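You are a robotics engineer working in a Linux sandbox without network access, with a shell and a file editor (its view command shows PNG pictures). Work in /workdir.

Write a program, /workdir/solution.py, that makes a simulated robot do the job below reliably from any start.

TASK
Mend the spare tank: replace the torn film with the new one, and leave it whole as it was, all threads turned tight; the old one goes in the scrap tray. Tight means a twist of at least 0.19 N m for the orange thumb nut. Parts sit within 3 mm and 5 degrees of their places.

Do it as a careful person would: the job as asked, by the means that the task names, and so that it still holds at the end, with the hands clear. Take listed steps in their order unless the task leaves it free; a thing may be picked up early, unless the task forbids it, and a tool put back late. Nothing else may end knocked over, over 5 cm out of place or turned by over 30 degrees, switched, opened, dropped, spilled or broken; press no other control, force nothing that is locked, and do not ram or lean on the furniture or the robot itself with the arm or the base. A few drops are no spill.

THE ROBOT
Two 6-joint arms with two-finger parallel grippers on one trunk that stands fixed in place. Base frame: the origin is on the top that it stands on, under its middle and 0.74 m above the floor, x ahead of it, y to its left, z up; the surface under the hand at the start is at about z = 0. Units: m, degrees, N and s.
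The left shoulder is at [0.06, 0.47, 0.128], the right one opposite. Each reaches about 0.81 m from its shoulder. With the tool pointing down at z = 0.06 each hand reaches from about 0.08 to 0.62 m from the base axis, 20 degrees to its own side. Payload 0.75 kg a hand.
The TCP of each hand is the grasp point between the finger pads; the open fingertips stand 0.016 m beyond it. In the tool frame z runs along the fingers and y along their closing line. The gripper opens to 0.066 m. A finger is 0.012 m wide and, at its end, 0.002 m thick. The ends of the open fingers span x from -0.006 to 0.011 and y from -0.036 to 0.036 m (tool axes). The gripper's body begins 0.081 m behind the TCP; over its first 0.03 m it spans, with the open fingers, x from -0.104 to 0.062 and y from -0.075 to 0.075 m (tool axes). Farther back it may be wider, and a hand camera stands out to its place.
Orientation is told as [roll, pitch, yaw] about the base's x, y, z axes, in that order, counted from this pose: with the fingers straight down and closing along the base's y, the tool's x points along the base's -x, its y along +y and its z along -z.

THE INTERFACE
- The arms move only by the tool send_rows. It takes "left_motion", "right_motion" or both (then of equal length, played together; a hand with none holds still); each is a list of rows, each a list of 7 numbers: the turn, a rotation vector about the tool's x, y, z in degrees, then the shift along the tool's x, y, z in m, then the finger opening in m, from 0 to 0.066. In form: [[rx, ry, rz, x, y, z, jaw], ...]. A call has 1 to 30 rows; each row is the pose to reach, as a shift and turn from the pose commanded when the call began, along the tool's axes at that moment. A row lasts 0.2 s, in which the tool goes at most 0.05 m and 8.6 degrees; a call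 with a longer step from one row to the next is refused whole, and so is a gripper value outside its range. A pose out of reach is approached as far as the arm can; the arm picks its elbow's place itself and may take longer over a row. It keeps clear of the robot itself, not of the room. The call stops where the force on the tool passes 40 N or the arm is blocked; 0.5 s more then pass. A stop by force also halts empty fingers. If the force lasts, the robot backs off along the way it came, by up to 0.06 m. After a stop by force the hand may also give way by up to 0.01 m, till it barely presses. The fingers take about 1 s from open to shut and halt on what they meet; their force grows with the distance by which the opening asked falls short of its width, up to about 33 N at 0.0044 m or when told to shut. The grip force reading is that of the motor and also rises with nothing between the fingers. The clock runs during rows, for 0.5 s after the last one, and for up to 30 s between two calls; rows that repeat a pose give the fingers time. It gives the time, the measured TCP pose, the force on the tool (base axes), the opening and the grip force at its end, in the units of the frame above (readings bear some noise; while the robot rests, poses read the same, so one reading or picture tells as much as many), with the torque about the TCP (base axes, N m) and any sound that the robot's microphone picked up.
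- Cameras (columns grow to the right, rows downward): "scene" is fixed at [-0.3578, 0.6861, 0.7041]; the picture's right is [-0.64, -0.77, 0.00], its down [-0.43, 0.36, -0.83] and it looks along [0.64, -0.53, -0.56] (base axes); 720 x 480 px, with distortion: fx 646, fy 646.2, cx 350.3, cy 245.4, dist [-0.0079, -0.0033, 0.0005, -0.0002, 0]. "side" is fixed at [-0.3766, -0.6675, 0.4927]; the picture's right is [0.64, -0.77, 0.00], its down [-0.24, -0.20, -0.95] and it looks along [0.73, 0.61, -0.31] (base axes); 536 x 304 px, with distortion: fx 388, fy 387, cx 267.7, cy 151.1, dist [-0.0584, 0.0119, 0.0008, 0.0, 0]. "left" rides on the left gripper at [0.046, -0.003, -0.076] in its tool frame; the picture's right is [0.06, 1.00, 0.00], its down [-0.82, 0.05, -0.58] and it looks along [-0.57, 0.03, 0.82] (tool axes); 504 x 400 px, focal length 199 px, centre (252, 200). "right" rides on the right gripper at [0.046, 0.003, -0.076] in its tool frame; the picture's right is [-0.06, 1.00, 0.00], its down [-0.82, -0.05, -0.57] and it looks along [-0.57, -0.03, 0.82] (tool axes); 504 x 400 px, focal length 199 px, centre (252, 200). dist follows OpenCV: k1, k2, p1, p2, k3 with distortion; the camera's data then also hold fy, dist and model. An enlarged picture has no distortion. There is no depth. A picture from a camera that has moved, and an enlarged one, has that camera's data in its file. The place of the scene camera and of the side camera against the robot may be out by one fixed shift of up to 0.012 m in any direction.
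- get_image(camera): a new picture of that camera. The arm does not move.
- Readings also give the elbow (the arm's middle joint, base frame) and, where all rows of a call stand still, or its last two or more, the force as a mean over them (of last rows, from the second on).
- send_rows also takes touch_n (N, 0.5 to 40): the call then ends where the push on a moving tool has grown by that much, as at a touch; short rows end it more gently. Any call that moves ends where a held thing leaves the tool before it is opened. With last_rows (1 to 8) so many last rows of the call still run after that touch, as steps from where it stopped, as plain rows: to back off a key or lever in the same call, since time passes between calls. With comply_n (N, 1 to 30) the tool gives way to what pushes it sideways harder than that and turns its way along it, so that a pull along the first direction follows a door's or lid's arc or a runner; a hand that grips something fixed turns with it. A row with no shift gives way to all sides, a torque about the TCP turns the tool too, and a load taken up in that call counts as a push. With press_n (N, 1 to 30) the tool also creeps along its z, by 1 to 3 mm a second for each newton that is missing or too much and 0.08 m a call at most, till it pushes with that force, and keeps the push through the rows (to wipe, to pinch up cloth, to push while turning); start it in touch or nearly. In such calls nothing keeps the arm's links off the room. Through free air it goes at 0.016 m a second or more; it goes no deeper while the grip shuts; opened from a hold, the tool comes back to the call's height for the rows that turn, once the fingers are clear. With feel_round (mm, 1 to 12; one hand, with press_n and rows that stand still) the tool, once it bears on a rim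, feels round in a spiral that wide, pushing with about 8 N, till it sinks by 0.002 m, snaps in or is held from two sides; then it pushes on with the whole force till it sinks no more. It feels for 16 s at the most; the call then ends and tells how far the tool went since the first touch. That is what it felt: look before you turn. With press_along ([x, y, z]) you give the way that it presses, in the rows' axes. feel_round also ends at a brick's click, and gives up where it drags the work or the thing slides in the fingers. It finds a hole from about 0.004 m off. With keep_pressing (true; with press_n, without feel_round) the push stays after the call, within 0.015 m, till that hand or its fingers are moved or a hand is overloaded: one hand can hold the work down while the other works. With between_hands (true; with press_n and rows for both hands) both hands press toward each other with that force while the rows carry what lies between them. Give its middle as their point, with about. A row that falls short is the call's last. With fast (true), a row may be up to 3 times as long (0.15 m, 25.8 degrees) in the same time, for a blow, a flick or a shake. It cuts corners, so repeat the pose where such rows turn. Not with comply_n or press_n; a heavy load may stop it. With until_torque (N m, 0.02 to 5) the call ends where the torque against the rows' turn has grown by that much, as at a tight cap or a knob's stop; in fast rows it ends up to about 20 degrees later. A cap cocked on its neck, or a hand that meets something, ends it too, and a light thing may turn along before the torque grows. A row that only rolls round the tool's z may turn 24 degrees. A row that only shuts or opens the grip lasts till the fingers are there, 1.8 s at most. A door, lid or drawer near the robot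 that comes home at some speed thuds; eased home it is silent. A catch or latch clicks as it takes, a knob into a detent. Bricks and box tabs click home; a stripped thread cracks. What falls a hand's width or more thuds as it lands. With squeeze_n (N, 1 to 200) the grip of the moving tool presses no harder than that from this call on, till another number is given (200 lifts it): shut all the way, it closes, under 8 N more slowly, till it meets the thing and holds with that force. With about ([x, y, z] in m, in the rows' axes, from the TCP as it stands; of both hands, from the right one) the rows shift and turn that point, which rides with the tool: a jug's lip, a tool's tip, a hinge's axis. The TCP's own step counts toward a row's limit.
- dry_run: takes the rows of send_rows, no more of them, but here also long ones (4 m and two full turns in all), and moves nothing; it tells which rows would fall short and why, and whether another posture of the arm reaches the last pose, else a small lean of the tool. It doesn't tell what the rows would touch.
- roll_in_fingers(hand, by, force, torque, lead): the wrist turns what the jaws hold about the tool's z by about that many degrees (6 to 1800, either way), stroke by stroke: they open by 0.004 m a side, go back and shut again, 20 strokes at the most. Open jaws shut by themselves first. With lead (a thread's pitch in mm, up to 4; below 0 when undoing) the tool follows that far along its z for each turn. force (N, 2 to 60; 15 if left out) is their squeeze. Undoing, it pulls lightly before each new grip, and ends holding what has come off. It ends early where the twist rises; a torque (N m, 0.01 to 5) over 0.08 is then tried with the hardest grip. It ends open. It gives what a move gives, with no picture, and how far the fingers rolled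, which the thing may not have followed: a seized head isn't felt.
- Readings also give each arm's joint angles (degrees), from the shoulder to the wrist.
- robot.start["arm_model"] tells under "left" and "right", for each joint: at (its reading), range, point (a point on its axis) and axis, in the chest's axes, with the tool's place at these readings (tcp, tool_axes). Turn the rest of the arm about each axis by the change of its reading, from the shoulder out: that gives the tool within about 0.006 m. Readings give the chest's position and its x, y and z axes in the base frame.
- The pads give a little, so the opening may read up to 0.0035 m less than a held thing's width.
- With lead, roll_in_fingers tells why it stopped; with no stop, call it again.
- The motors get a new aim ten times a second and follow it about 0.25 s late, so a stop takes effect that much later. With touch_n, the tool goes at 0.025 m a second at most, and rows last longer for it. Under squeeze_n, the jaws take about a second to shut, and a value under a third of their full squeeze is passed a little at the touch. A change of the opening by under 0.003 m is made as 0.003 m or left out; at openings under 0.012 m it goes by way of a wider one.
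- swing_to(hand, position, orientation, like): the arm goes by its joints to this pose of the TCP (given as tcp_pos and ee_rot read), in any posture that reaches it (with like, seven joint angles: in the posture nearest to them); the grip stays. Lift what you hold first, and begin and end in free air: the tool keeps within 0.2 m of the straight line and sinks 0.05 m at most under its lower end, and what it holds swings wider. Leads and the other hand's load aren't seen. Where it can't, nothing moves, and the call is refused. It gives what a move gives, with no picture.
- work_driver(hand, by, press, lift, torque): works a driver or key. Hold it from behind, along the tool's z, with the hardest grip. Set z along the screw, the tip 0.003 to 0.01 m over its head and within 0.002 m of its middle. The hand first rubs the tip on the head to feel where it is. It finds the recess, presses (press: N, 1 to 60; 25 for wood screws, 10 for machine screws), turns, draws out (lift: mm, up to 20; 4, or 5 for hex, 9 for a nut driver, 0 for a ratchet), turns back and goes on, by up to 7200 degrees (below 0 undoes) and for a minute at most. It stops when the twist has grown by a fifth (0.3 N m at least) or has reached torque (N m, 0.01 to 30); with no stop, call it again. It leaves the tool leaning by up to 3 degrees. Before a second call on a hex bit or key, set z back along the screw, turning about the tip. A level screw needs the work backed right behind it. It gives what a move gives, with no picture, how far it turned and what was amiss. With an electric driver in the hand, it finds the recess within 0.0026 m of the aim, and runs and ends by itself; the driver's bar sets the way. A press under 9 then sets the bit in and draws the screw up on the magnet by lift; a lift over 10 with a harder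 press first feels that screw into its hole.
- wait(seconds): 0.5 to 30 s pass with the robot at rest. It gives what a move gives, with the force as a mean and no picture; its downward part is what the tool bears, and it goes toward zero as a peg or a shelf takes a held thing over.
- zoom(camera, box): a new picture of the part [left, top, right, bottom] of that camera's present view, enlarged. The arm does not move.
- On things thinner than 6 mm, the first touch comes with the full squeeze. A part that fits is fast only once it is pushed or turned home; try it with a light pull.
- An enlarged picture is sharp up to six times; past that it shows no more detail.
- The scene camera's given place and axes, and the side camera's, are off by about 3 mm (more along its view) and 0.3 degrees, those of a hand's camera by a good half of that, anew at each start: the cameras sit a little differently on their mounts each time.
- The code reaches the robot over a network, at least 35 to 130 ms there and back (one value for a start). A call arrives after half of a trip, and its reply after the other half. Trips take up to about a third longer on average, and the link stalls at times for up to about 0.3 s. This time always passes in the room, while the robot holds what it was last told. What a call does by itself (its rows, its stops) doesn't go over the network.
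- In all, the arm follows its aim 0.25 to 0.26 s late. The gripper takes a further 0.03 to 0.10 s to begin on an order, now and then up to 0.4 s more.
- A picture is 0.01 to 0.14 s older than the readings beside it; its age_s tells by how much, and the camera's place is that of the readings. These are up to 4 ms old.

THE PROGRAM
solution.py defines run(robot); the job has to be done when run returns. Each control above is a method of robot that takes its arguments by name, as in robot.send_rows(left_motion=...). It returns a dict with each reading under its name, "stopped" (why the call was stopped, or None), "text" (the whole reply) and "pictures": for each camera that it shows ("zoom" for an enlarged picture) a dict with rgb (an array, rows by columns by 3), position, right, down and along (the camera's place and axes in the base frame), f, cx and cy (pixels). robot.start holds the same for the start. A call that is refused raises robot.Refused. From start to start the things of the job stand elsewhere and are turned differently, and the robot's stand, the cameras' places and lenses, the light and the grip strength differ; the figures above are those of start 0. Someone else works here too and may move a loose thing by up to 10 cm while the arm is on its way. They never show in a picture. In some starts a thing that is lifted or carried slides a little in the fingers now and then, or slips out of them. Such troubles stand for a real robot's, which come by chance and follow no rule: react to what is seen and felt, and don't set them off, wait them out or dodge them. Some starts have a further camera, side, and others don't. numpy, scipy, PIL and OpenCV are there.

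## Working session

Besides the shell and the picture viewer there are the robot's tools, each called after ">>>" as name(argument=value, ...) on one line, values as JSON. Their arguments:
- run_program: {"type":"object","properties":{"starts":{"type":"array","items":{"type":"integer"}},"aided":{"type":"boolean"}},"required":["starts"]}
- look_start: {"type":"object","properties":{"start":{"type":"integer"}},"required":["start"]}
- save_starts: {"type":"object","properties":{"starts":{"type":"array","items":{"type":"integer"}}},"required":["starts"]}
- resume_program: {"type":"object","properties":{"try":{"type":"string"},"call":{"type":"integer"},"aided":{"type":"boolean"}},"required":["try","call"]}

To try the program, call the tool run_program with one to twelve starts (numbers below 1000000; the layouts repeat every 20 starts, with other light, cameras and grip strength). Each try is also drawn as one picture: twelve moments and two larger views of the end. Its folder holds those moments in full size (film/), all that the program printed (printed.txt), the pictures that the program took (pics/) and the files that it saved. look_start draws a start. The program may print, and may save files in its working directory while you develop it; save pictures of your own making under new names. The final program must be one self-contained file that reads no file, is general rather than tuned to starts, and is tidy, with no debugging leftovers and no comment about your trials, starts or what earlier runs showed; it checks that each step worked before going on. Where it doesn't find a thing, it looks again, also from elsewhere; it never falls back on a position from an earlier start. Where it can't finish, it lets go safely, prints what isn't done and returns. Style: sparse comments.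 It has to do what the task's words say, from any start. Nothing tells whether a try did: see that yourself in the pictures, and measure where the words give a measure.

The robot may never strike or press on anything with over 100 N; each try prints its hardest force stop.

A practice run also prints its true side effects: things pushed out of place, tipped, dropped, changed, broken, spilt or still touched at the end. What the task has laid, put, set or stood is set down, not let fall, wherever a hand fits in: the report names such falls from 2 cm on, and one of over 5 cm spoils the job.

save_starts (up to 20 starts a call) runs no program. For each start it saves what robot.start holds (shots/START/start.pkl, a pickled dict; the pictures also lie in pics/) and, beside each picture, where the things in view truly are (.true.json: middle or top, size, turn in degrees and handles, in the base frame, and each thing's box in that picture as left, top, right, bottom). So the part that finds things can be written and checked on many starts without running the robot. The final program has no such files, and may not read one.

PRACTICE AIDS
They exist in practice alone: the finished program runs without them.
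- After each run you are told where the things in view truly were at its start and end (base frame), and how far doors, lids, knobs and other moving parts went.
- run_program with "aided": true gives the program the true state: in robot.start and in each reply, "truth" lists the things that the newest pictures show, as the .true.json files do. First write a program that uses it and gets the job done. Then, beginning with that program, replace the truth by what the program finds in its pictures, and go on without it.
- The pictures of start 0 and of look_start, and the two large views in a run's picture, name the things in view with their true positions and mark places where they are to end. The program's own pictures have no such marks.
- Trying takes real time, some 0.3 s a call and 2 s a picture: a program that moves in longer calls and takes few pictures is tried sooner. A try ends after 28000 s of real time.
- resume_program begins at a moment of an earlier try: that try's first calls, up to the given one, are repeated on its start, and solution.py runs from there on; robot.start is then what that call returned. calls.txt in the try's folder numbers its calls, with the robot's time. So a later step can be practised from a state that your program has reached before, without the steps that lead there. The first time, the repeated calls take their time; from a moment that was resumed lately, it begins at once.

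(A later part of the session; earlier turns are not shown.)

```bash
cd /workdir; grep -E "TRUTH|tool in|touch|real|stop|Err" runs/007*/log.txt | cut -c1-230; ls runs/007*/pics | grep png | tail -32 | tr '\n' ' '
```

```text
[36 99s] tool in nut (0.4 0.1 19.6 | -0.02 0.02 0.00)
[36 99s] TRUTH orange thumb nut [([0.191, 0.135, 0.042], -90.0, 0), ([0.191, -0.015, 0.072], -126.0, 0), ([0.288, 0.135, 0.042], -90.0, 0), ([0.288, -0.016, 0.042], -90.0, 0)]
[40 107s] send r 10 {'touch_n': 4} [ 101.  -119.9   18. ] [-0.1, -0.2, 0.2] F [-0.7, 0.5, -0.6] Tz -0.03 op 25.8 32.8 stopped in row 7 (right hand): the force on the tool changed by as much as was asked; the commanded pose now lie
[42 109s] TRUTH orange thumb nut [([0.191, 0.135, 0.042], -90.0, 0), ([0.097, -0.116, 0.008], -34.0, 0), ([0.288, 0.135, 0.042], -90.0, 0), ([0.288, -0.016, 0.042], -90.0, 0)]
[73 203s] tool in nut (0.1 0.1 19.3 | -0.02 -0.00 0.00)
[73 203s] TRUTH orange thumb nut [([0.192, 0.136, 0.042], -90.0, 0), ([0.097, -0.116, 0.008], -34.0, 0), ([0.289, 0.135, 0.042], -90.0, 0), ([0.288, -0.016, 0.071], 172.0, 0)]
[76 211s] send r 11 {'touch_n': 4} [ 169.9 -120.    17.8] [0.0, -0.2, 0.4] F [-0.4, -0.1, 0.2] Tz -0.01 op 25.5 33.4 stopped in row 8 (right hand): the force on the tool changed by as much as was asked; the commanded pose now lies
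[78 214s] TRUTH orange thumb nut [([0.192, 0.136, 0.042], -90.0, 0), ([0.097, -0.116, 0.008], -34.0, 0), ([0.289, 0.135, 0.042], -90.0, 0), ([0.167, -0.117, 0.008], -97.0, 0)]
[110 308s] tool in nut (-1.7 0.3 19.5 | 0.02 -0.12 -0.00)
[110 308s] TRUTH orange thumb nut [([0.191, 0.135, 0.071], -120.0, 0), ([0.097, -0.116, 0.008], -34.0, 0), ([0.288, 0.135, 0.042], -90.0, 0), ([0.167, -0.117, 0.008], -97.0, 0)]
[113 317s] send l 11 {'touch_n': 4} [169.4 222.2  21.1] [0.9, 0.3, 0.2] F [0.2, 1.6, 0.8] Tz 0.04 op 25.8 33.2 stopped in row 5 (left hand): the force on the tool changed by as much as was asked; the commanded pose now lies on the
[115 320s] TRUTH orange thumb nut [([0.168, 0.221, 0.008], 28.0, 0), ([0.097, -0.116, 0.008], -34.0, 0), ([0.288, 0.135, 0.042], -90.0, 0), ([0.167, -0.117, 0.008], -97.0, 0)]
[146 412s] tool in nut (0.5 -0.1 19.8 | 0.01 -0.01 0.00)
[146 412s] TRUTH orange thumb nut [([0.168, 0.221, 0.008], 28.0, 0), ([0.097, -0.116, 0.008], -34.0, 0), ([0.288, 0.136, 0.074], -120.0, 0), ([0.167, -0.117, 0.008], -97.0, 0)]
[149 421s] send l 10 {'touch_n': 4} [240.2 220.4  19.7] [0.2, 0.4, 0.0] F [-0.6, -0.1, -0.5] Tz -0.01 op 25.8 33.1 stopped in row 6 (left hand): the force on the tool changed by as much as was asked; the commanded pose now lies on
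[151 424s] TRUTH orange thumb nut [([0.168, 0.221, 0.008], 28.0, 0), ([0.097, -0.116, 0.008], -34.0, 0), ([0.237, 0.219, 0.008], 27.0, 0), ([0.167, -0.117, 0.008], -97.0, 0)]
[173 455s] TRUTH black tank rim [([0.242, 0.062, 0.025], -90.0, 0)]
[173 455s] TRUTH steel bottom plate [([0.241, 0.061, 0.024], -90.0, 0)]
[178 460s] TRUTH black tank rim [([0.242, 0.062, 0.025], -90.0, 0)]
[179 462s] send l 12 {'touch_n': 4} [-105.   199.4   16.8] [1.1, 0.3, -89.8] F [0.0, 1.0, 1.0] Tz 0.01 op 0.0 26.2 stopped in row 10 (left hand): the force on the tool changed by as much as was asked; the commanded pose now lies o
[182 465s] TRUTH black tank rim [([0.242, 0.062, 0.025], -90.0, 0)]
[188 474s] send l 3  [177.9  62.3  50.9] [0.0, 0.4, -87.0] F [-0.5, -0.2, 1.4] Tz 0.02 op 35.0 0.1 stopped in row 3 (left hand): the force on the tool passed its limit at 45 N (the readings are from after the stop); the commanded 
[189 476s] send l 2  [178.4  62.3  51. ] [-0.1, 0.3, -86.8] F [-0.1, -0.1, 0.2] Tz 0.04 op 0.0 25.7  stops so far: 1, the hardest at 45 N
[191 480s] send l 19  [179.4  60.7 110.2] [0.1, -0.5, -86.8] F [0.0, -0.8, -2.1] Tz 0.03 op 0.0 25.5  stops so far: 1, the hardest at 45 N
[194 480s] TRUTH red gasket [([0.241, 0.061, 0.021], -90.0, 0)]
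[194 480s] TRUTH steel bottom plate [([0.241, 0.061, 0.024], -90.0, 0)]
[196 484s] send l 10  [-33.6 239.4  89.1] [0.9, -0.9, -90.5] F [-0.9, -2.5, -0.3] Tz 0.02 op 0.0 26.0  stops so far: 1, the hardest at 45 N
[199 485s] send l 3  [-33.3 238.8  33.3] [0.8, 0.2, -89.9] F [-0.8, -0.5, 1.1] Tz 0.01 op 0.0 26.3  stops so far: 1, the hardest at 45 N
[199 485s] TRUTH red gasket [([0.241, 0.061, 0.021], -90.0, 0)]
[200 488s] send l 14 {'touch_n': 4} [-32.3 239.3  16.5] [0.8, 0.2, -89.8] F [0.5, 0.1, 0.4] Tz -0.01 op 0.0 25.5 stopped in row 11 (left hand): the force on the tool changed by as much as was asked; the commanded pose now lies on 
[201 490s] send l 2  [-33.  240.4  16.6] [0.7, 0.5, -89.8] F [-1.3, -1.7, 0.4] Tz 0.01 op 35.0 0.0  stops so far: 1, the hardest at 45 N
[202 491s] send l 3  [-35.  242.4  93.4] [-0.3, -0.4, -90.3] F [0.3, 0.7, -0.9] Tz -0.06 op 35.0 0.0  stops so far: 1, the hardest at 45 N
[203 491s] TRUTH red gasket [([0.241, 0.061, 0.021], -90.0, 0)]
[204 495s] send l 18  [240.1 158.1  94.6] [1.6, 1.8, 3.1] F [-1.5, 1.9, 0.9] Tz -0.03 op 35.0 0.0  stops so far: 1, the hardest at 45 N
[205 496s] send l 3  [240.  157.2 104.4] [1.1, 0.1, 3.3] F [-0.7, -0.1, -1.9] Tz -0.01 op 35.0 0.1  stops so far: 1, the hardest at 45 N
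[207 499s] send l 8  [241.2 151.3  50.2] [0.1, -1.6, 2.5] F [-7.0, 12.9, 35.1] Tz -0.23 op 32.8 0.1  stops so far: 1, the hardest at 45 N
[208 500s] send l 3  [241.3 152.   50.3] [0.2, -1.6, 2.6] F [-0.7, 2.4, 5.0] Tz 0.0 op 34.4 0.0 stopped in row 3 (left hand): the force on the tool passed its limit at 46 N (the readings are from after the stop); the commanded pos
[209 502s] send l 2  [241.2 150.8  50.8] [-0.1, -1.5, 2.7] F [-0.8, -0.5, -0.9] Tz 0.02 op 0.0 26.2  stops so far: 2, the hardest at 46 N
[211 506s] send l 19  [242.1 149.5 109.6] [-0.8, -1.8, 2.4] F [-1.2, 0.5, -1.5] Tz 0.03 op 0.0 25.6  stops so far: 2, the hardest at 46 N
[214 506s] TRUTH torn film [([0.241, 0.061, 0.018], -90.0, 0)]
[214 506s] TRUTH steel bottom plate [([0.241, 0.06, 0.024], -90.0, 0)]
[216 510s] send l 14  [363.3 514.9  79.4] [-2.2, 1.1, 0.1] F [-2.1, 0.2, 0.3] Tz 0.06 op 0.0 26.2  stops so far: 2, the hardest at 46 N
[219 512s] send l 3  [366.4 519.   37.5] [-1.1, 0.1, 0.2] F [-0.1, 0.5, 1.1] Tz -0.03 op 0.0 25.8  stops so far: 2, the hardest at 46 N
[219 512s] TRUTH torn film [([0.241, 0.061, 0.018], -90.0, 0)]
[220 515s] send l 14 {'touch_n': 4} [366.  518.7  20.4] [-1.1, 0.3, 0.3] F [-1.3, -0.1, -0.6] Tz -0.01 op 0.0 26.0 stopped in row 12 (left hand): the force on the tool changed by as much as was asked; the commanded pose now lies o
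[221 516s] send l 2  [367.  518.   20.7] [-1.3, 0.0, 0.5] F [-0.3, -0.8, 3.9] Tz 0.08 op 34.7 0.1  stops so far: 2, the hardest at 46 N
[222 518s] send l 3  [366.6 521.6  94.2] [0.1, -1.3, -0.1] F [-0.2, 0.3, -0.6] Tz -0.02 op 35.0 0.1  stops so far: 2, the hardest at 46 N
[223 518s] TRUTH torn film [([0.241, 0.061, 0.018], -90.0, 0)]
[224 521s] send l 10  [200.2 303.9 192.9] [2.1, -0.7, -0.2] F [-1.7, 1.1, -0.7] Tz -0.02 op 35.0 0.1  stops so far: 2, the hardest at 46 N
[227 521s] real time 680, cpu 5
194_right.png 195_zoom.png 201_left.png 209_left.png 211_left.png 212_right.png 213_zoom.png 214_zoom.png 216_right.png 217_zoom.png 222_left.png 226_left.png 231_left.png 233_left.png 234_right.png 235_zoom.png 236_zoom.png 238_right.png 239_zoom.png 244_left.png 248_left.png 252_left.png 254_left.png 255_right.png 256_zoom.png 257_zoom.png 259_right.png 260_zoom.png 265_left.png 267_zoom.png 268_zoom.png 269_zoom.png 
```

```bash
cd /workdir; ls; ls dev runs; wc -l dev/*.py; cat dev/vision.py
```

```text
__pycache__
dev
pics
runs
shots
solution.py
start0
tab.py
dev:
arm.py
base0.py
build.sh
common.py
debug.py
exp1.py
exp2.py
exp3.py
exp4.py
hand.py
kin.py
mont.py
parts.py
t1.py
t2.py
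t3.py
t4.py
t5.py
t6.py
t7.py
t8.py
tools.py
vision.py

runs:
002_start0
003_start0
004_start0
005_start0
005_start1
006_start0
007_start0
  180 dev/arm.py
   21 dev/base0.py
   11 dev/common.py
   86 dev/debug.py
   25 dev/exp1.py
   28 dev/exp2.py
   28 dev/exp3.py
   50 dev/exp4.py
   36 dev/hand.py
   26 dev/kin.py
   14 dev/mont.py
   30 dev/parts.py
   15 dev/t1.py
    9 dev/t2.py
   19 dev/t3.py
   61 dev/t4.py
   17 dev/t5.py
   41 dev/t6.py
   11 dev/t7.py
   13 dev/t8.py
   31 dev/tools.py
  335 dev/vision.py
 1087 total
"""Mend the spare tank: nuts off, rim and gasket aside, torn film to scrap, then rebuild with the new film."""
import cv2
import numpy as np
from scipy.spatial.transform import Rotation

# ---------------------------------------------------------------- poses


def pose(position=(0, 0, 0), rotation=np.eye(3)):
    T = np.eye(4)
    T[:3, :3] = rotation
    T[:3, 3] = position
    return T


def turn(x=0.0, y=0.0, z=0.0):
    return Rotation.from_euler('xyz', [x, y, z], degrees=True).as_matrix()


def flat(x, y, z=0.0, yaw=0.0):
    return pose((x, y, z), turn(z=yaw))


def inv(T):
    return pose(-T[:3, :3].T @ T[:3, 3], T[:3, :3].T)


def apply(T, points):
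    return np.asarray(points, float) @ T[:3, :3].T + T[:3, 3]


def rotvec(R):
    return Rotation.from_matrix(R).as_rotvec(degrees=True)


def rotmat(v):
    return Rotation.from_rotvec(v, degrees=True).as_matrix()


def yaw_of(T):
    return float(np.degrees(np.arctan2(T[1, 0] - T[0, 1], T[0, 0] + T[1, 1])))


def tilt_of(T):
    return float(np.degrees(np.arccos(np.clip(T[2, 2], -1, 1))))


def wrap(angle, period=360.0):
    return (angle + period / 2) % period - period / 2


def norm(v):
    return float(np.linalg.norm(v))


def unit(v):
    return v / (np.linalg.norm(v, axis=-1, keepdims=True) + 1e-12)


# ---------------------------------------------------------------- pictures

OTHER, ORANGE, RED, YELLOW, GREEN, WHITE, BLACK, STEEL, SHEET, HIDDEN = range(10)


def ramp(x, lo, hi):
    return np.clip((x - lo) / (hi - lo), 0, 1)


def colour_scores(rgb):
    """Membership (0 to 1) of RGB values in each colour class, along a new last axis."""
    shape = rgb.shape[:-1]
    hsv = cv2.cvtColor(rgb.reshape(-1, 1, 3).astype(np.float32), cv2.COLOR_RGB2HSV).reshape(*shape, 3)
    h, s, v = hsv[..., 0], hsv[..., 1], hsv[..., 2]

    def hue(centre, full, none):
        return ramp(np.abs(wrap(h - centre)), none, full)

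    out = np.zeros(shape + (10,), np.float32)
    out[..., ORANGE] = hue(22, 9, 15) * ramp(s, 0.45, 0.6) * ramp(v, 45, 70)
    out[..., RED] = hue(-3, 10, 17) * ramp(s, 0.35, 0.5) * ramp(v, 35, 55)
    out[..., YELLOW] = hue(51, 11, 19) * ramp(s, 0.4, 0.55) * ramp(v, 35, 55)
    out[..., GREEN] = hue(132, 28, 42) * ramp(s, 0.25, 0.4) * ramp(v, 25, 45)
    out[..., WHITE] = ramp(s, 0.3, 0.2) * ramp(v, 70, 105)
    out[..., BLACK] = ramp(v, 100, 70) * ramp(s * v, 38, 22)
    out[..., STEEL] = ramp(s, 0.4, 0.25)
    out[..., SHEET] = ramp(s, 0.4, 0.28) * ramp(v, 60, 90)
    return out


class View:
    """One picture with its camera; `hidden` marks the pixels that the robot's own fingers cover."""

    def __init__(self, picture):
        self.rgb = np.asarray(picture['rgb'])[..., :3].astype(np.float32)
        self.f, self.centre = picture['f'], np.array([picture['cx'], picture['cy']]) - 0.5
        if picture.get('dist') is not None:
            K = np.array([[self.f, 0, self.centre[0]], [0, picture.get('fy', self.f), self.centre[1]], [0, 0, 1]])
            square = K.copy()
            square[1, 1] = self.f
            self.rgb = cv2.undistort(self.rgb, K, np.array(picture['dist'], float), None, square)
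        self.eye = np.array(picture['position'], float)
        self.axes = Rotation.from_matrix([picture['right'], picture['down'], picture['along']]).as_matrix()
        self.size = np.array(self.rgb.shape[1::-1])
        self.hidden = np.zeros(self.rgb.shape[:2], np.uint8)
        self.smooth = cv2.GaussianBlur(self.rgb, (0, 0), 0.6)

    def project(self, points):
        q = (np.asarray(points, float) - self.eye) @ self.axes.T
        return q[..., :2] / np.maximum(q[..., 2:], 1e-4) * self.f + self.centre

    def depth(self, points):
        return (np.asarray(points, float) - self.eye) @ self.axes[2]

    def rays(self, pixels):
        q = (np.asarray(pixels, float) - self.centre) / self.f
        return q @ self.axes[:2] + self.axes[2]

    def on_level(self, pixels, z):
        d = self.rays(pixels)
        return self.eye + d * ((z - self.eye[2]) / np.minimum(d[..., 2:], -1e-3))

    def shows(self, pixels, margin=0.0):
        ok = np.all((pixels >= margin) & (pixels <= self.size - 1 - margin), axis=-1)
        ij = np.clip(np.round(pixels), 0, self.size - 1).astype(int)
        return ok & (self.hidden[ij[..., 1], ij[..., 0]] == 0)

    def sample(self, pixels):
        grid = pixels.reshape(len(pixels), -1, 2).astype(np.float32)
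        out = cv2.remap(self.smooth, grid, None, cv2.INTER_LINEAR, borderMode=cv2.BORDER_REPLICATE)
        return out.reshape(pixels.shape[:-1] + (3,))


# ---------------------------------------------------------------- shapes


class Shape:
    """A rigid part made of coloured boxes and upright cylinders, with points along its edges."""

    def __init__(self):
        self.boxes, self.cylinders, self.edges = [], [], np.zeros((0, 8))

    def line(self, a, b, radius, colour, spacing=0.002):
        n = max(2, int(norm(b - a) / spacing))
        points = a + (b - a) * ((np.arange(n) + 0.5) / n)[:, None]
        for r in ([radius, -radius] if radius else [0.0]):
            self.edges = np.vstack([self.edges, np.c_[points, np.tile([*unit(b - a), r, colour], (n, 1))]])

    def circle(self, x, y, z, r, colour, spacing=0.0015):
        a = np.linspace(0, 2 * np.pi, max(12, int(2 * np.pi * r / spacing)), endpoint=False)
        zero = np.zeros_like(a)
        rows = np.c_[x + r * np.cos(a), y + r * np.sin(a), z + zero, -np.sin(a), np.cos(a), zero, zero, colour + zero]
        self.edges = np.vstack([self.edges, rows])

    def box(self, xs, ys, zs, colour, radius=0.0):
        lo, hi = np.sort([xs, ys, zs], axis=1).T / 1000.0
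        radius /= 1000.0
        self.boxes.append([*(lo + 0.25 * radius), *(hi - 0.25 * radius), colour])
        ends = np.array([lo + radius, hi - radius])
        for axis in range(3):
            for i in range(2):
                for j in range(2):
                    a, b = ends.copy()
                    for other, k in (((axis + 1) % 3, i), ((axis + 2) % 3, j)):
                        a[other] = b[other] = ends[k, other]
                    self.line(a, b, radius, colour)
        return self

    def frame(self, outer, inner, zs, colour):
        for s in (-1, 1):
            self.box((s * inner[0], s * outer[0]), (-outer[1], outer[1]), zs, colour)
            self.box((-inner[0], inner[0]), (s * inner[1], s * outer[1]), zs, colour)
        return self

    def cylinder(self, x, y, r, zs, colour):
        x, y, r, z0, z1 = np.array([x, y, r, *zs]) / 1000.0
        self.cylinders.append([x, y, r, z0, z1, colour])
        self.circle(x, y, z0, r, colour)
        self.circle(x, y, z1, r, colour)
        self.line(np.array([x, y, z0]), np.array([x, y, z1]), r, colour, 0.0015)
        return self

    def cast(self, eye, rays):
        """Depth and colour at which each ray first meets the shape, in the shape's own axes."""
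        rays = np.where(np.abs(rays) < 1e-9, 1e-9, rays)
        depths, colours = [], []
        for box in self.boxes:
            a, b = (box[:3] - eye) / rays, (box[3:6] - eye) / rays
            near, far = np.minimum(a, b).max(1), np.maximum(a, b).min(1)
            depths.append(np.where((near < far) & (near > 0), near, np.inf))
            colours.append(box[6])
        for x, y, r, z0, z1, colour in self.cylinders:
            o = eye[:2] - (x, y)
            qa, qb = (rays[:, :2] ** 2).sum(1), rays[:, :2] @ o
            root = np.sqrt(np.maximum(qb ** 2 - qa * (o @ o - r * r), 0))
            a, b = (z0 - eye[2]) / rays[:, 2], (z1 - eye[2]) / rays[:, 2]
            near = np.maximum((-qb - root) / qa, np.minimum(a, b))
            far = np.minimum((-qb + root) / qa, np.maximum(a, b))
            depths.append(np.where((near < far) & (near > 0), near, np.inf))
            colours.append(colour)
        depths = np.array(depths)
        return depths.min(0), np.array(colours, int)[depths.argmin(0)]


def cast(view, pixels, bodies):
    """Depth, colour and index of the first of the (shape, pose) bodies behind each pixel."""
    rays = view.rays(pixels)
    depth, colour, index = np.full(len(rays), np.inf), np.full(len(rays), OTHER), np.full(len(rays), -1)
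    for i, (shape, T) in enumerate(bodies):
        d, c = shape.cast(apply(inv(T), view.eye), rays @ T[:3, :3])
        first = d < depth
        depth[first], colour[first], index[first] = d[first], c[first], i
    return depth, colour, index


def outline(view, bodies, others):
    """The edge points of the bodies that should show as a change of colour, with their outward normals."""
    rows = np.vstack([np.c_[apply(T, s.edges[:, :3]), s.edges[:, 3:6] @ T[:3, :3].T, s.edges[:, 6:]] for s, T in bodies])
    points = rows[:, :3] + rows[:, 6:7] * unit(np.cross(rows[:, 3:6], rows[:, :3] - view.eye))
    pixels = view.project(points)
    keep = (view.depth(points) > 0.02) & view.shows(pixels, 3)
    rows, points, pixels = rows[keep], points[keep], pixels[keep]
    along = view.project(points + 1e-4 * rows[:, 3:6]) - pixels
    normals = unit(along[:, ::-1] * (1, -1))
    depth, own = view.depth(points), rows[:, 7].astype(int)
    (da, ca, _), (db, cb, _) = (cast(view, pixels + s * 1.2 * normals, bodies + others) for s in (-1, 1))
    slack = 0.002 + 5 * depth / view.f
    a_is_own = (ca == own) & (np.abs(da - depth) < slack) & (db > depth - slack)
    b_is_own = (cb == own) & (np.abs(db - depth) < slack) & (da > depth - slack)
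    steep = np.linalg.norm(along, axis=1) < 0.3e-4 * view.f / depth
    keep = (ca != cb) & (a_is_own | b_is_own) & (ca != HIDDEN) & (cb != HIDDEN) & ~steep
    normals[b_is_own] *= -1
    return points[keep], normals[keep], own[keep], np.where(b_is_own, ca, cb)[keep]


def find_edges(view, points, normals, inside, outside, reach):
    """Search along each normal for the expected change of colour; gives the pixels found and their quality."""
    pixels = view.project(points)
    steps = np.arange(-reach - 3, reach + 3.01, 0.5)
    line = pixels[:, None] + steps[None, :, None] * normals[:, None]
    side = normals[:, None, ::-1] * (1, -1)
    profile = (view.sample(line) + view.sample(line + side) + view.sample(line - side)) / 3
    scores = colour_scores(profile)
    n = np.arange(len(points))
    own, beyond = scores[n, :, inside], scores[n, :, outside]
    beyond[outside == OTHER] = 1.0
    strength = np.linalg.norm(profile[:, 7:-3] - profile[:, 3:-7], axis=2)
    colours = np.maximum(own[:, :-10], own[:, 2:-8]) * (1 - np.minimum(own[:, 10:], own[:, 8:-2]))
    colours *= (0.4 + 0.6 * beyond[:, 10:]) * view.shows(line[:, 5:-5])
    peak = np.zeros(strength.shape, bool)
    peak[:, 1:-1] = (strength[:, 1:-1] >= strength[:, :-2]) & (strength[:, 1:-1] > strength[:, 2:])
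    quality = colours * ramp(strength, 5, 30) * peak
    offsets = steps[5:-5]
    best = np.clip((quality * np.exp(-0.5 * (offsets / reach) ** 2)).argmax(1), 1, len(offsets) - 2)
    a, b, c = strength[n, best - 1], strength[n, best], strength[n, best + 1]
    shift = offsets[best] + 0.5 * np.clip(0.5 * (a - c) / np.minimum(a - 2 * b + c, -1e-6), -0.5, 0.5)
    return pixels + shift[:, None] * normals, quality[n, best]


def search(views, bodies, others, motions, blur):
    """The one of the motions that best lays the bodies' outline on the pictures, to about `blur` (m)."""
    motions = np.array(motions)
    total = np.zeros(len(motions))
    for view in views:
        points, normals, inside, _ = outline(view, bodies, list(others))
        if len(points) < 6:
            continue
        pick = slice(None, None, 1 + len(points) // 500)
        points, normals, inside = points[pick], normals[pick], inside[pick]
        gap = max(1.0, blur * view.f / np.median(view.depth(points)))
        maps = cv2.GaussianBlur(colour_scores(view.smooth), (0, 0), gap)
        pixels = view.project(np.einsum('mij,nj->mni', motions[:, :3, :3], points) + motions[:, None, :3, 3])
        a, b = (np.clip(np.round(pixels + s * gap * normals), 0, view.size - 1).astype(int) for s in (-1, 1))
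        change = maps[a[..., 1], a[..., 0], inside] - maps[b[..., 1], b[..., 0], inside]
        total += (change * view.shows(pixels) * np.where(inside >= BLACK, 0.3, 1.0)).sum(1)
    return motions[total.argmax()] if total.max() > 0 else np.eye(4)


def shifts(about, span, step, yaws=(0.0,)):
    """Level motions about a point, on a grid."""
    grid = np.arange(-round(span / step), round(span / step) + 1) * step
    turns = [pose(about) @ flat(0, 0, 0, yaw) @ pose(-about) for yaw in yaws]
    return [pose((x, y, 0)) @ T for T in turns for x in grid for y in grid]


class Fit:
    """The result of `fit`: the motion that lays the bodies onto the pictures, and how well they then match."""

    def __init__(self, motion, matched, expected, spread):
        self.motion, self.matched, self.spread = motion, matched, spread
        self.share = matched / max(expected, 1)


def fit(views, bodies, others=(), reaches=(4, 2, 1, 1), sure_of=(10, 10, 10, 5, 5, 5), about=None, edges=outline):
    """Move the bodies as one until their edges lie on the pictures.

    `reaches` are the search distances in mm; `sure_of` is the doubt in the first guess (mm and degrees).
    """
    about = bodies[0][1][:3, 3] if about is None else about
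    prior = np.diag(1 / np.array(sure_of, float) ** 2)
    x, H, matched, expected = np.zeros(6), prior, 0, 0

    def motion(x):
        R = rotmat(x[3:])
        return pose(about + x[:3] / 1000 - R @ about, R)

    for reach in reaches:
        M, found, expected = motion(x), [], 0
        moved = [(shape, M @ T) for shape, T in bodies]
        for view in views:
            points, normals, inside, outside = edges(view, moved, list(others))
            if len(points):
                pixels = float(np.clip(reach * view.f / 1000 / np.median(view.depth(points)), 2, 60))
                seen, quality = find_edges(view, points, normals, inside, outside, round(pixels))
                good = quality > 0.25
                expected += len(points)
                found.append((view, apply(inv(M), points[good]), normals[good], seen[good], quality[good], pixels))
        if sum(len(f[1]) for f in found) < 6:
            return Fit(motion(x), 0, expected, np.array(sure_of, float))
        for step in range(5):
            H, g, matched = prior.copy(), -prior @ x, 0
            M = motion(x)
            for view, points, normals, seen, quality, pixels in found:
                P = apply(M, points)
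                now = view.project(P)
                error = ((seen - now) * normals).sum(1)
                q = (now - view.centre) / view.f
                grad = (normals @ view.axes[:2] - (normals * q).sum(1)[:, None] * view.axes[2]) * (view.f / view.depth(P))[:, None]
                J = np.c_[grad / 1000, np.cross(P - about - x[:3] / 1000, grad) * np.pi / 180]
                scale = max(0.6, pixels * 0.6 ** (step + 1))
                w = quality / (1 + (error / scale) ** 2) ** 2 / (4 * scale ** 2)
                H += J.T @ (J * w[:, None])
                g += J.T @ (w * error)
                matched += int((np.abs(error) < max(1.0, 0.4e-3 * view.f / np.median(view.depth(P)))).sum()) if len(P) else 0
            x = x + np.linalg.solve(H, g)
    return Fit(motion(x), matched, expected, np.sqrt(np.diag(np.linalg.inv(H))))
```

```bash
cd /workdir; cat dev/parts.py dev/hand.py dev/arm.py
```

```text
# ---------------------------------------------------------------- the tank's parts (mm; x across, y along the tank)

G = dict(ox=56, oy=83, ix=41, iy=68, tw=15, t0=3, t1=16, tr=1.5, nr=13.3, nz=5, sz=7, s0=1, s1=17, s2=17, sx=26, sy=51, sr=1.5, hr=3.3, cr=6)
STUDS = np.array([[sx * 0.0485, sy * 0.0755, 0.0] for sx in (-1, 1) for sy in (-1, 1)])


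def make(G):
    OUTER, INNER = (G['ox'], G['oy']), (G['ix'], G['iy'])
    def film(colour):
        shape = Shape().frame(OUTER, INNER, (0, 4), colour)
        shape.box((-INNER[0], INNER[0]), (-INNER[1], INNER[1]), (1.5, 2), SHEET)
        for s in (-1, 1):
            shape.box((-G['tw'], G['tw']), (s * (83 + G['t0']), s * (83 + G['t1'])), (0, 20), colour, G['tr'])
            shape.box((-G['tw'], G['tw']), (s * 83, s * (84 + G['t0'])), (0, 4), colour)
        return shape
    gasket = Shape().frame(OUTER, INNER, (0, 3), RED)
    for s in (-1, 1):
        gasket.box((s * (56 + G['t0']), s * (56 + G['t1'])), (-G['tw'], G['tw']), (0, 18), RED, G['tr'])
        gasket.box((s * 56, s * (57 + G['t0'])), (-G['tw'], G['tw']), (0, 3), RED)
    rim = Shape().frame(OUTER, INNER, (0, 20), BLACK)
    nut = Shape().cylinder(0, 0, G['nr'], (G['nz'], 15), ORANGE).cylinder(0, 0, G['cr'], (0, G['nz']), ORANGE)
    stops = Shape()
    for sx in (-1, 1):
        for sy in (-1, 1):
            stops.box((sx * G['sx'], sx * (56 + G['s1'])), (sy * (83 + G['s0']), sy * (83 + G['s2'])), (0, G['sz']), WHITE, G['sr'])
            stops.box((sx * (56 + G['s0']), sx * (56 + G['s1'])), (sy * G['sy'], sy * (84 + G['s0'])), (0, G['sz']), WHITE, G['sr'])
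    plate = Shape().frame(OUTER, INNER, (0, 8), HIDDEN)
    return dict(old=film(YELLOW), new=film(GREEN), gasket=gasket, rim=rim, nut=nut, stops=stops, plate=plate)


# ---------------------------------------------------------------- the fingers as their camera sees them

DOWN = np.diag([-1.0, 1.0, -1.0])
# Outline of one shut finger in the tool frame: the tip's two corners, then round the blade and its knuckle.
FINGER = np.array([[8.4, -0.1, 15.5], [-1.9, -0.2, 15.5], [-26.6, 6.8, -51.7], [-38, 12, -63], [-12, 2, -75],
                   [11, 39, -69], [29, 22, -54], [31, 18, -52], [19.2, 22.2, -35.5]]) / 1000


def finger(T, opening, side):
    return apply(T, (FINGER + (0, opening / 2, 0)) * (1, side, 1))


def hide_fingers(view, T, opening):
    for side in (-1, 1):
        polygon = np.clip(view.project(finger(T, opening, side)), -2e4, 2e4)
        cv2.fillPoly(view.hidden, [np.round(polygon).astype(np.int32)], 1)
    grow = 2 * round(view.f / 90) + 1
    view.hidden = cv2.dilate(view.hidden, np.ones((grow, grow), np.uint8))


def finger_edges(view, bodies, _):
    opening, T = bodies[0]
    points, normals = [], []
    for side in (-1, 1):
        corners = finger(T, opening, side)
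        middle = view.project(0.35 * (corners[0] + corners[1]) + 0.15 * (corners[2] + corners[-1]))
        for a, b, start, end in ((0, 1, 0.15, 0.85), (1, 2, 0.03, 0.45), (0, -1, 0.03, 0.4)):
            line = corners[a] + (corners[b] - corners[a]) * np.linspace(start, end, 30)[:, None]
            first, last = view.project(line[[0, -1]])
            normal = unit(last - first)[::-1] * (1, -1)
            points += list(line)
            normals += [normal * np.sign(normal @ (first - middle))] * len(line)
    seen = view.shows(view.project(points), 4)
    return np.array(points)[seen], np.array(normals)[seen], np.full(seen.sum(), BLACK), np.full(seen.sum(), OTHER)


# ---------------------------------------------------------------- the arms

JOINTS = [0, 1, 3, 4, 5, 6]
WIDE = 0.066
DEAD_BAND = np.array([0.3, 0.66, 0.36, 0.1, 0.03, 0.24])
SCATTER = np.array([0.08, 0.09, 0.12, 0.11, 0.16, 0.11])


class Chain:
    """An arm's kinematics in the base frame; joint angles in degrees."""

    def __init__(self, model, chest):
        self.at = np.array(model['at'])[JOINTS]
        self.range = np.array(model['range'])[JOINTS]
        self.points = apply(chest, np.array(model['point'])[JOINTS])
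        self.axes = unit(np.array(model['axis'])[JOINTS]) @ chest[:3, :3].T
        self.tool = chest @ pose(model['tcp'], Rotation.from_matrix(np.array(model['tool_axes']).T).as_matrix())

    def forward(self, q):
        T, axes, points = np.eye(4), [], []
        for R, axis, point in zip(rotmat(self.axes * (q - self.at)[:, None]), self.axes, self.points):
            axes.append(T[:3, :3] @ axis)
            points.append(apply(T, point))
            T = T @ pose(point - R @ point, R)
        T = T @ self.tool
        return T, np.c_[np.cross(axes, T[:3, 3] - np.array(points)) * np.pi / 180, axes].T

    def inverse(self, goal, q):
        q = np.array(q, float)
        for _ in range(40):
            T, J = self.forward(q)
            error = np.r_[goal[:3, 3] - T[:3, 3], rotvec(goal[:3, :3] @ T[:3, :3].T)]
            step = np.linalg.lstsq(J, error, rcond=None)[0]
            q += step / max(1.0, np.abs(step).max() / 15)
            if np.abs(step).max() < 1e-3:
                break
        return q


def between(A, B, step, angle):
    """Poses from A (left out) to B, no farther apart than step and angle; the yaw goes the way the wrist can."""
    spin = tool_yaw(B) - tool_yaw(A)
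    lean = rotvec(A[:3, :3].T @ turn(z=-spin) @ B[:3, :3])
    shift = B[:3, 3] - A[:3, 3]
    n = max(1, int(np.ceil(max(norm(shift) / step, (abs(spin) + norm(lean)) / angle))))
    return [pose(A[:3, 3] + shift * t, turn(z=spin * t) @ A[:3, :3] @ rotmat(lean * t)) for t in np.arange(1, n + 1) / n]


def tool_yaw(T):
    return yaw_of(T[:3, :3] @ DOWN)


def down(x, y, z, yaw=0.0):
    return pose((x, y, z), turn(z=yaw) @ DOWN)


class Arm:
    """One arm. Each joint trails its command by a dead band, which every motion here takes up first."""

    def __init__(self, robot, side):
        self.robot, self.side = robot, side
        start = robot.start
        chest = pose(start['chest position'], Rotation.from_matrix(np.array(start['chest axes']).T).as_matrix())
        self.chain = Chain(start['arm_model'][side], chest)
        self.read(start)
        self.anchor(np.zeros(6))
        self.jaw = min(self.opening, WIDE)
        s = 1 if side == 'right' else -1
        axes = np.array([[-0.0595 * s, 0.9982, 0], [-0.8165, -0.0487 * s, -0.575], [-0.574, -0.034 * s, 0.818]])
        self.mount = pose((0.046, 0.003 * s, -0.076), Rotation.from_matrix(axes.T).as_matrix())

    def read(self, reply):
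        self.reply = reply
        self.T = pose(reply[self.side + '_tcp_pos'], turn(*reply[self.side + '_ee_rot']) @ DOWN)
        self.q = self.chain.inverse(self.T, np.array(reply[self.side + '_joint angles'])[JOINTS])
        self.opening = reply[self.side + '_opening']
        self.force = np.array(reply[self.side + '_ft_force'])
        return reply

    def anchor(self, slack):
        """Take up from the readings after a call that left the commanded pose unknown."""
        self.aim = self.q + slack
        self.sag, self.doubt = np.zeros(6), np.full(6, 0.2)

    def send(self, rows, **options):
        rows = [[float(v) for v in row] for row in rows]
        self.jaw = rows[-1][6]
        return self.read(self.robot.send_rows(**{self.side + '_motion': rows}, **options))['stopped']

    def follow(self, path, jaw=None, **options):
        """Go through the poses, one a row; gives why the motion was stopped, or None."""
        jaw = self.jaw if jaw is None else np.clip(jaw, 0, WIDE)
        for first in range(0, len(path), 30):
            origin = inv(self.chain.forward(self.aim)[0])
            q, last, aim, way, rows = self.q, self.q.copy(), self.aim.copy(), np.zeros(6), []
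            travel = self.q.copy()
            for T in path[first:first + 30]:
                q = self.chain.inverse(T, q)
                moves = np.abs(q - last) > 0.03
                way[moves], last[moves] = np.sign(q - last)[moves], q[moves]
                aim = np.where(way != 0, q + way * DEAD_BAND + self.sag, aim)
                row = origin @ self.chain.forward(aim)[0]
                rows.append([*rotvec(row[:3, :3]), *row[:3, 3], jaw])
            stopped = self.send(rows, **options)
            if stopped:
                self.anchor(way * DEAD_BAND)
                return stopped
            self.aim = aim
            self.doubt += 0.002 + 0.0005 * np.abs(q - travel).max()
            gain = (way != 0) * self.doubt / (self.doubt + SCATTER ** 2)
            self.sag += gain * np.clip(q - self.q, -1.5, 1.5)
            self.doubt *= 1 - gain
        return None

    def move(self, goal, jaw=None, step=0.03, **options):
        path = between(self.T, goal, step, 5.5)
        if len(path) < 3:
            path = between(self.T, goal, max(self.miss(goal)[0], 1e-6) / 2.9, 5.5)
        return self.follow(path, jaw, **options)

    def miss(self, goal, point=(0, 0, 0)):
        return norm(apply(goal, point) - apply(self.T, point)), norm(rotvec(goal[:3, :3].T @ self.T[:3, :3]))

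    def settle(self, goal, within=0.0005, jaw=None, tries=5, step=0.03):
        """Move through free air until the readings agree with the goal."""
        for _ in range(tries):
            stopped = self.move(goal, jaw, step)
            distance, angle = self.miss(goal)
            if stopped or (distance < within and angle < 400 * within):
                return not stopped
        return False

    def grip(self, jaw, **options):
        return self.send([[0, 0, 0, 0, 0, 0, jaw]] * 2, **options)

    def spin(self, steps, **options):
        """Wrist turns about the tool's z, each with its opening: [(degrees, opening), ...]."""
        rows, at, jaw = [], 0.0, self.jaw
        for by, opening in steps:
            if opening != jaw:
                rows.append([0, 0, at, 0, 0, 0, opening])
            n = int(np.ceil(abs(by) / 23.5))
            rows += [[0, 0, at + by * (k + 1) / n, 0, 0, 0, opening] for k in range(n)]
            at, jaw = at + by, opening
        before = self.q[5]
        sense = np.sign(self.chain.forward(self.q)[1][3:, 5] @ self.T[:3, 2])
        stopped = self.send(rows, **options)
        self.aim[5] += self.q[5] - before if stopped else sense * at
        return stopped

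    def roll(self, by, **options):
        self.read(self.robot.roll_in_fingers(hand=self.side, by=by, **options))
        self.anchor(np.zeros(6))
        self.jaw = self.opening
        return self.reply

    def picture(self, box=None):
        if box is None:
            view = View(self.robot.get_image(camera=self.side)['pictures'][self.side])
        else:
            view = View(self.robot.zoom(camera=self.side, box=[int(v) for v in box])['pictures']['zoom'])
        camera = self.T @ self.mount
        view.eye, view.axes = camera[:3, 3], camera[:3, :3].T
        return view

    def look(self, box=None):
        view = self.picture(box)
        hide_fingers(view, self.T, self.opening)
        return view

    def calibrate(self):
        """Find how the camera sits on its mount, from the open fingertips in its picture."""
        view = self.picture((140, 110, 364, 288))
        result = fit([view], [(self.opening, self.T)], reaches=(5, 3, 1, 1), sure_of=(3, 3, 3, 0.2, 0.2, 0.2),
                     edges=finger_edges)
        if result.share > 0.8:
            self.mount = inv(self.T) @ inv(result.motion) @ self.T @ self.mount
        return result.share > 0.8
```

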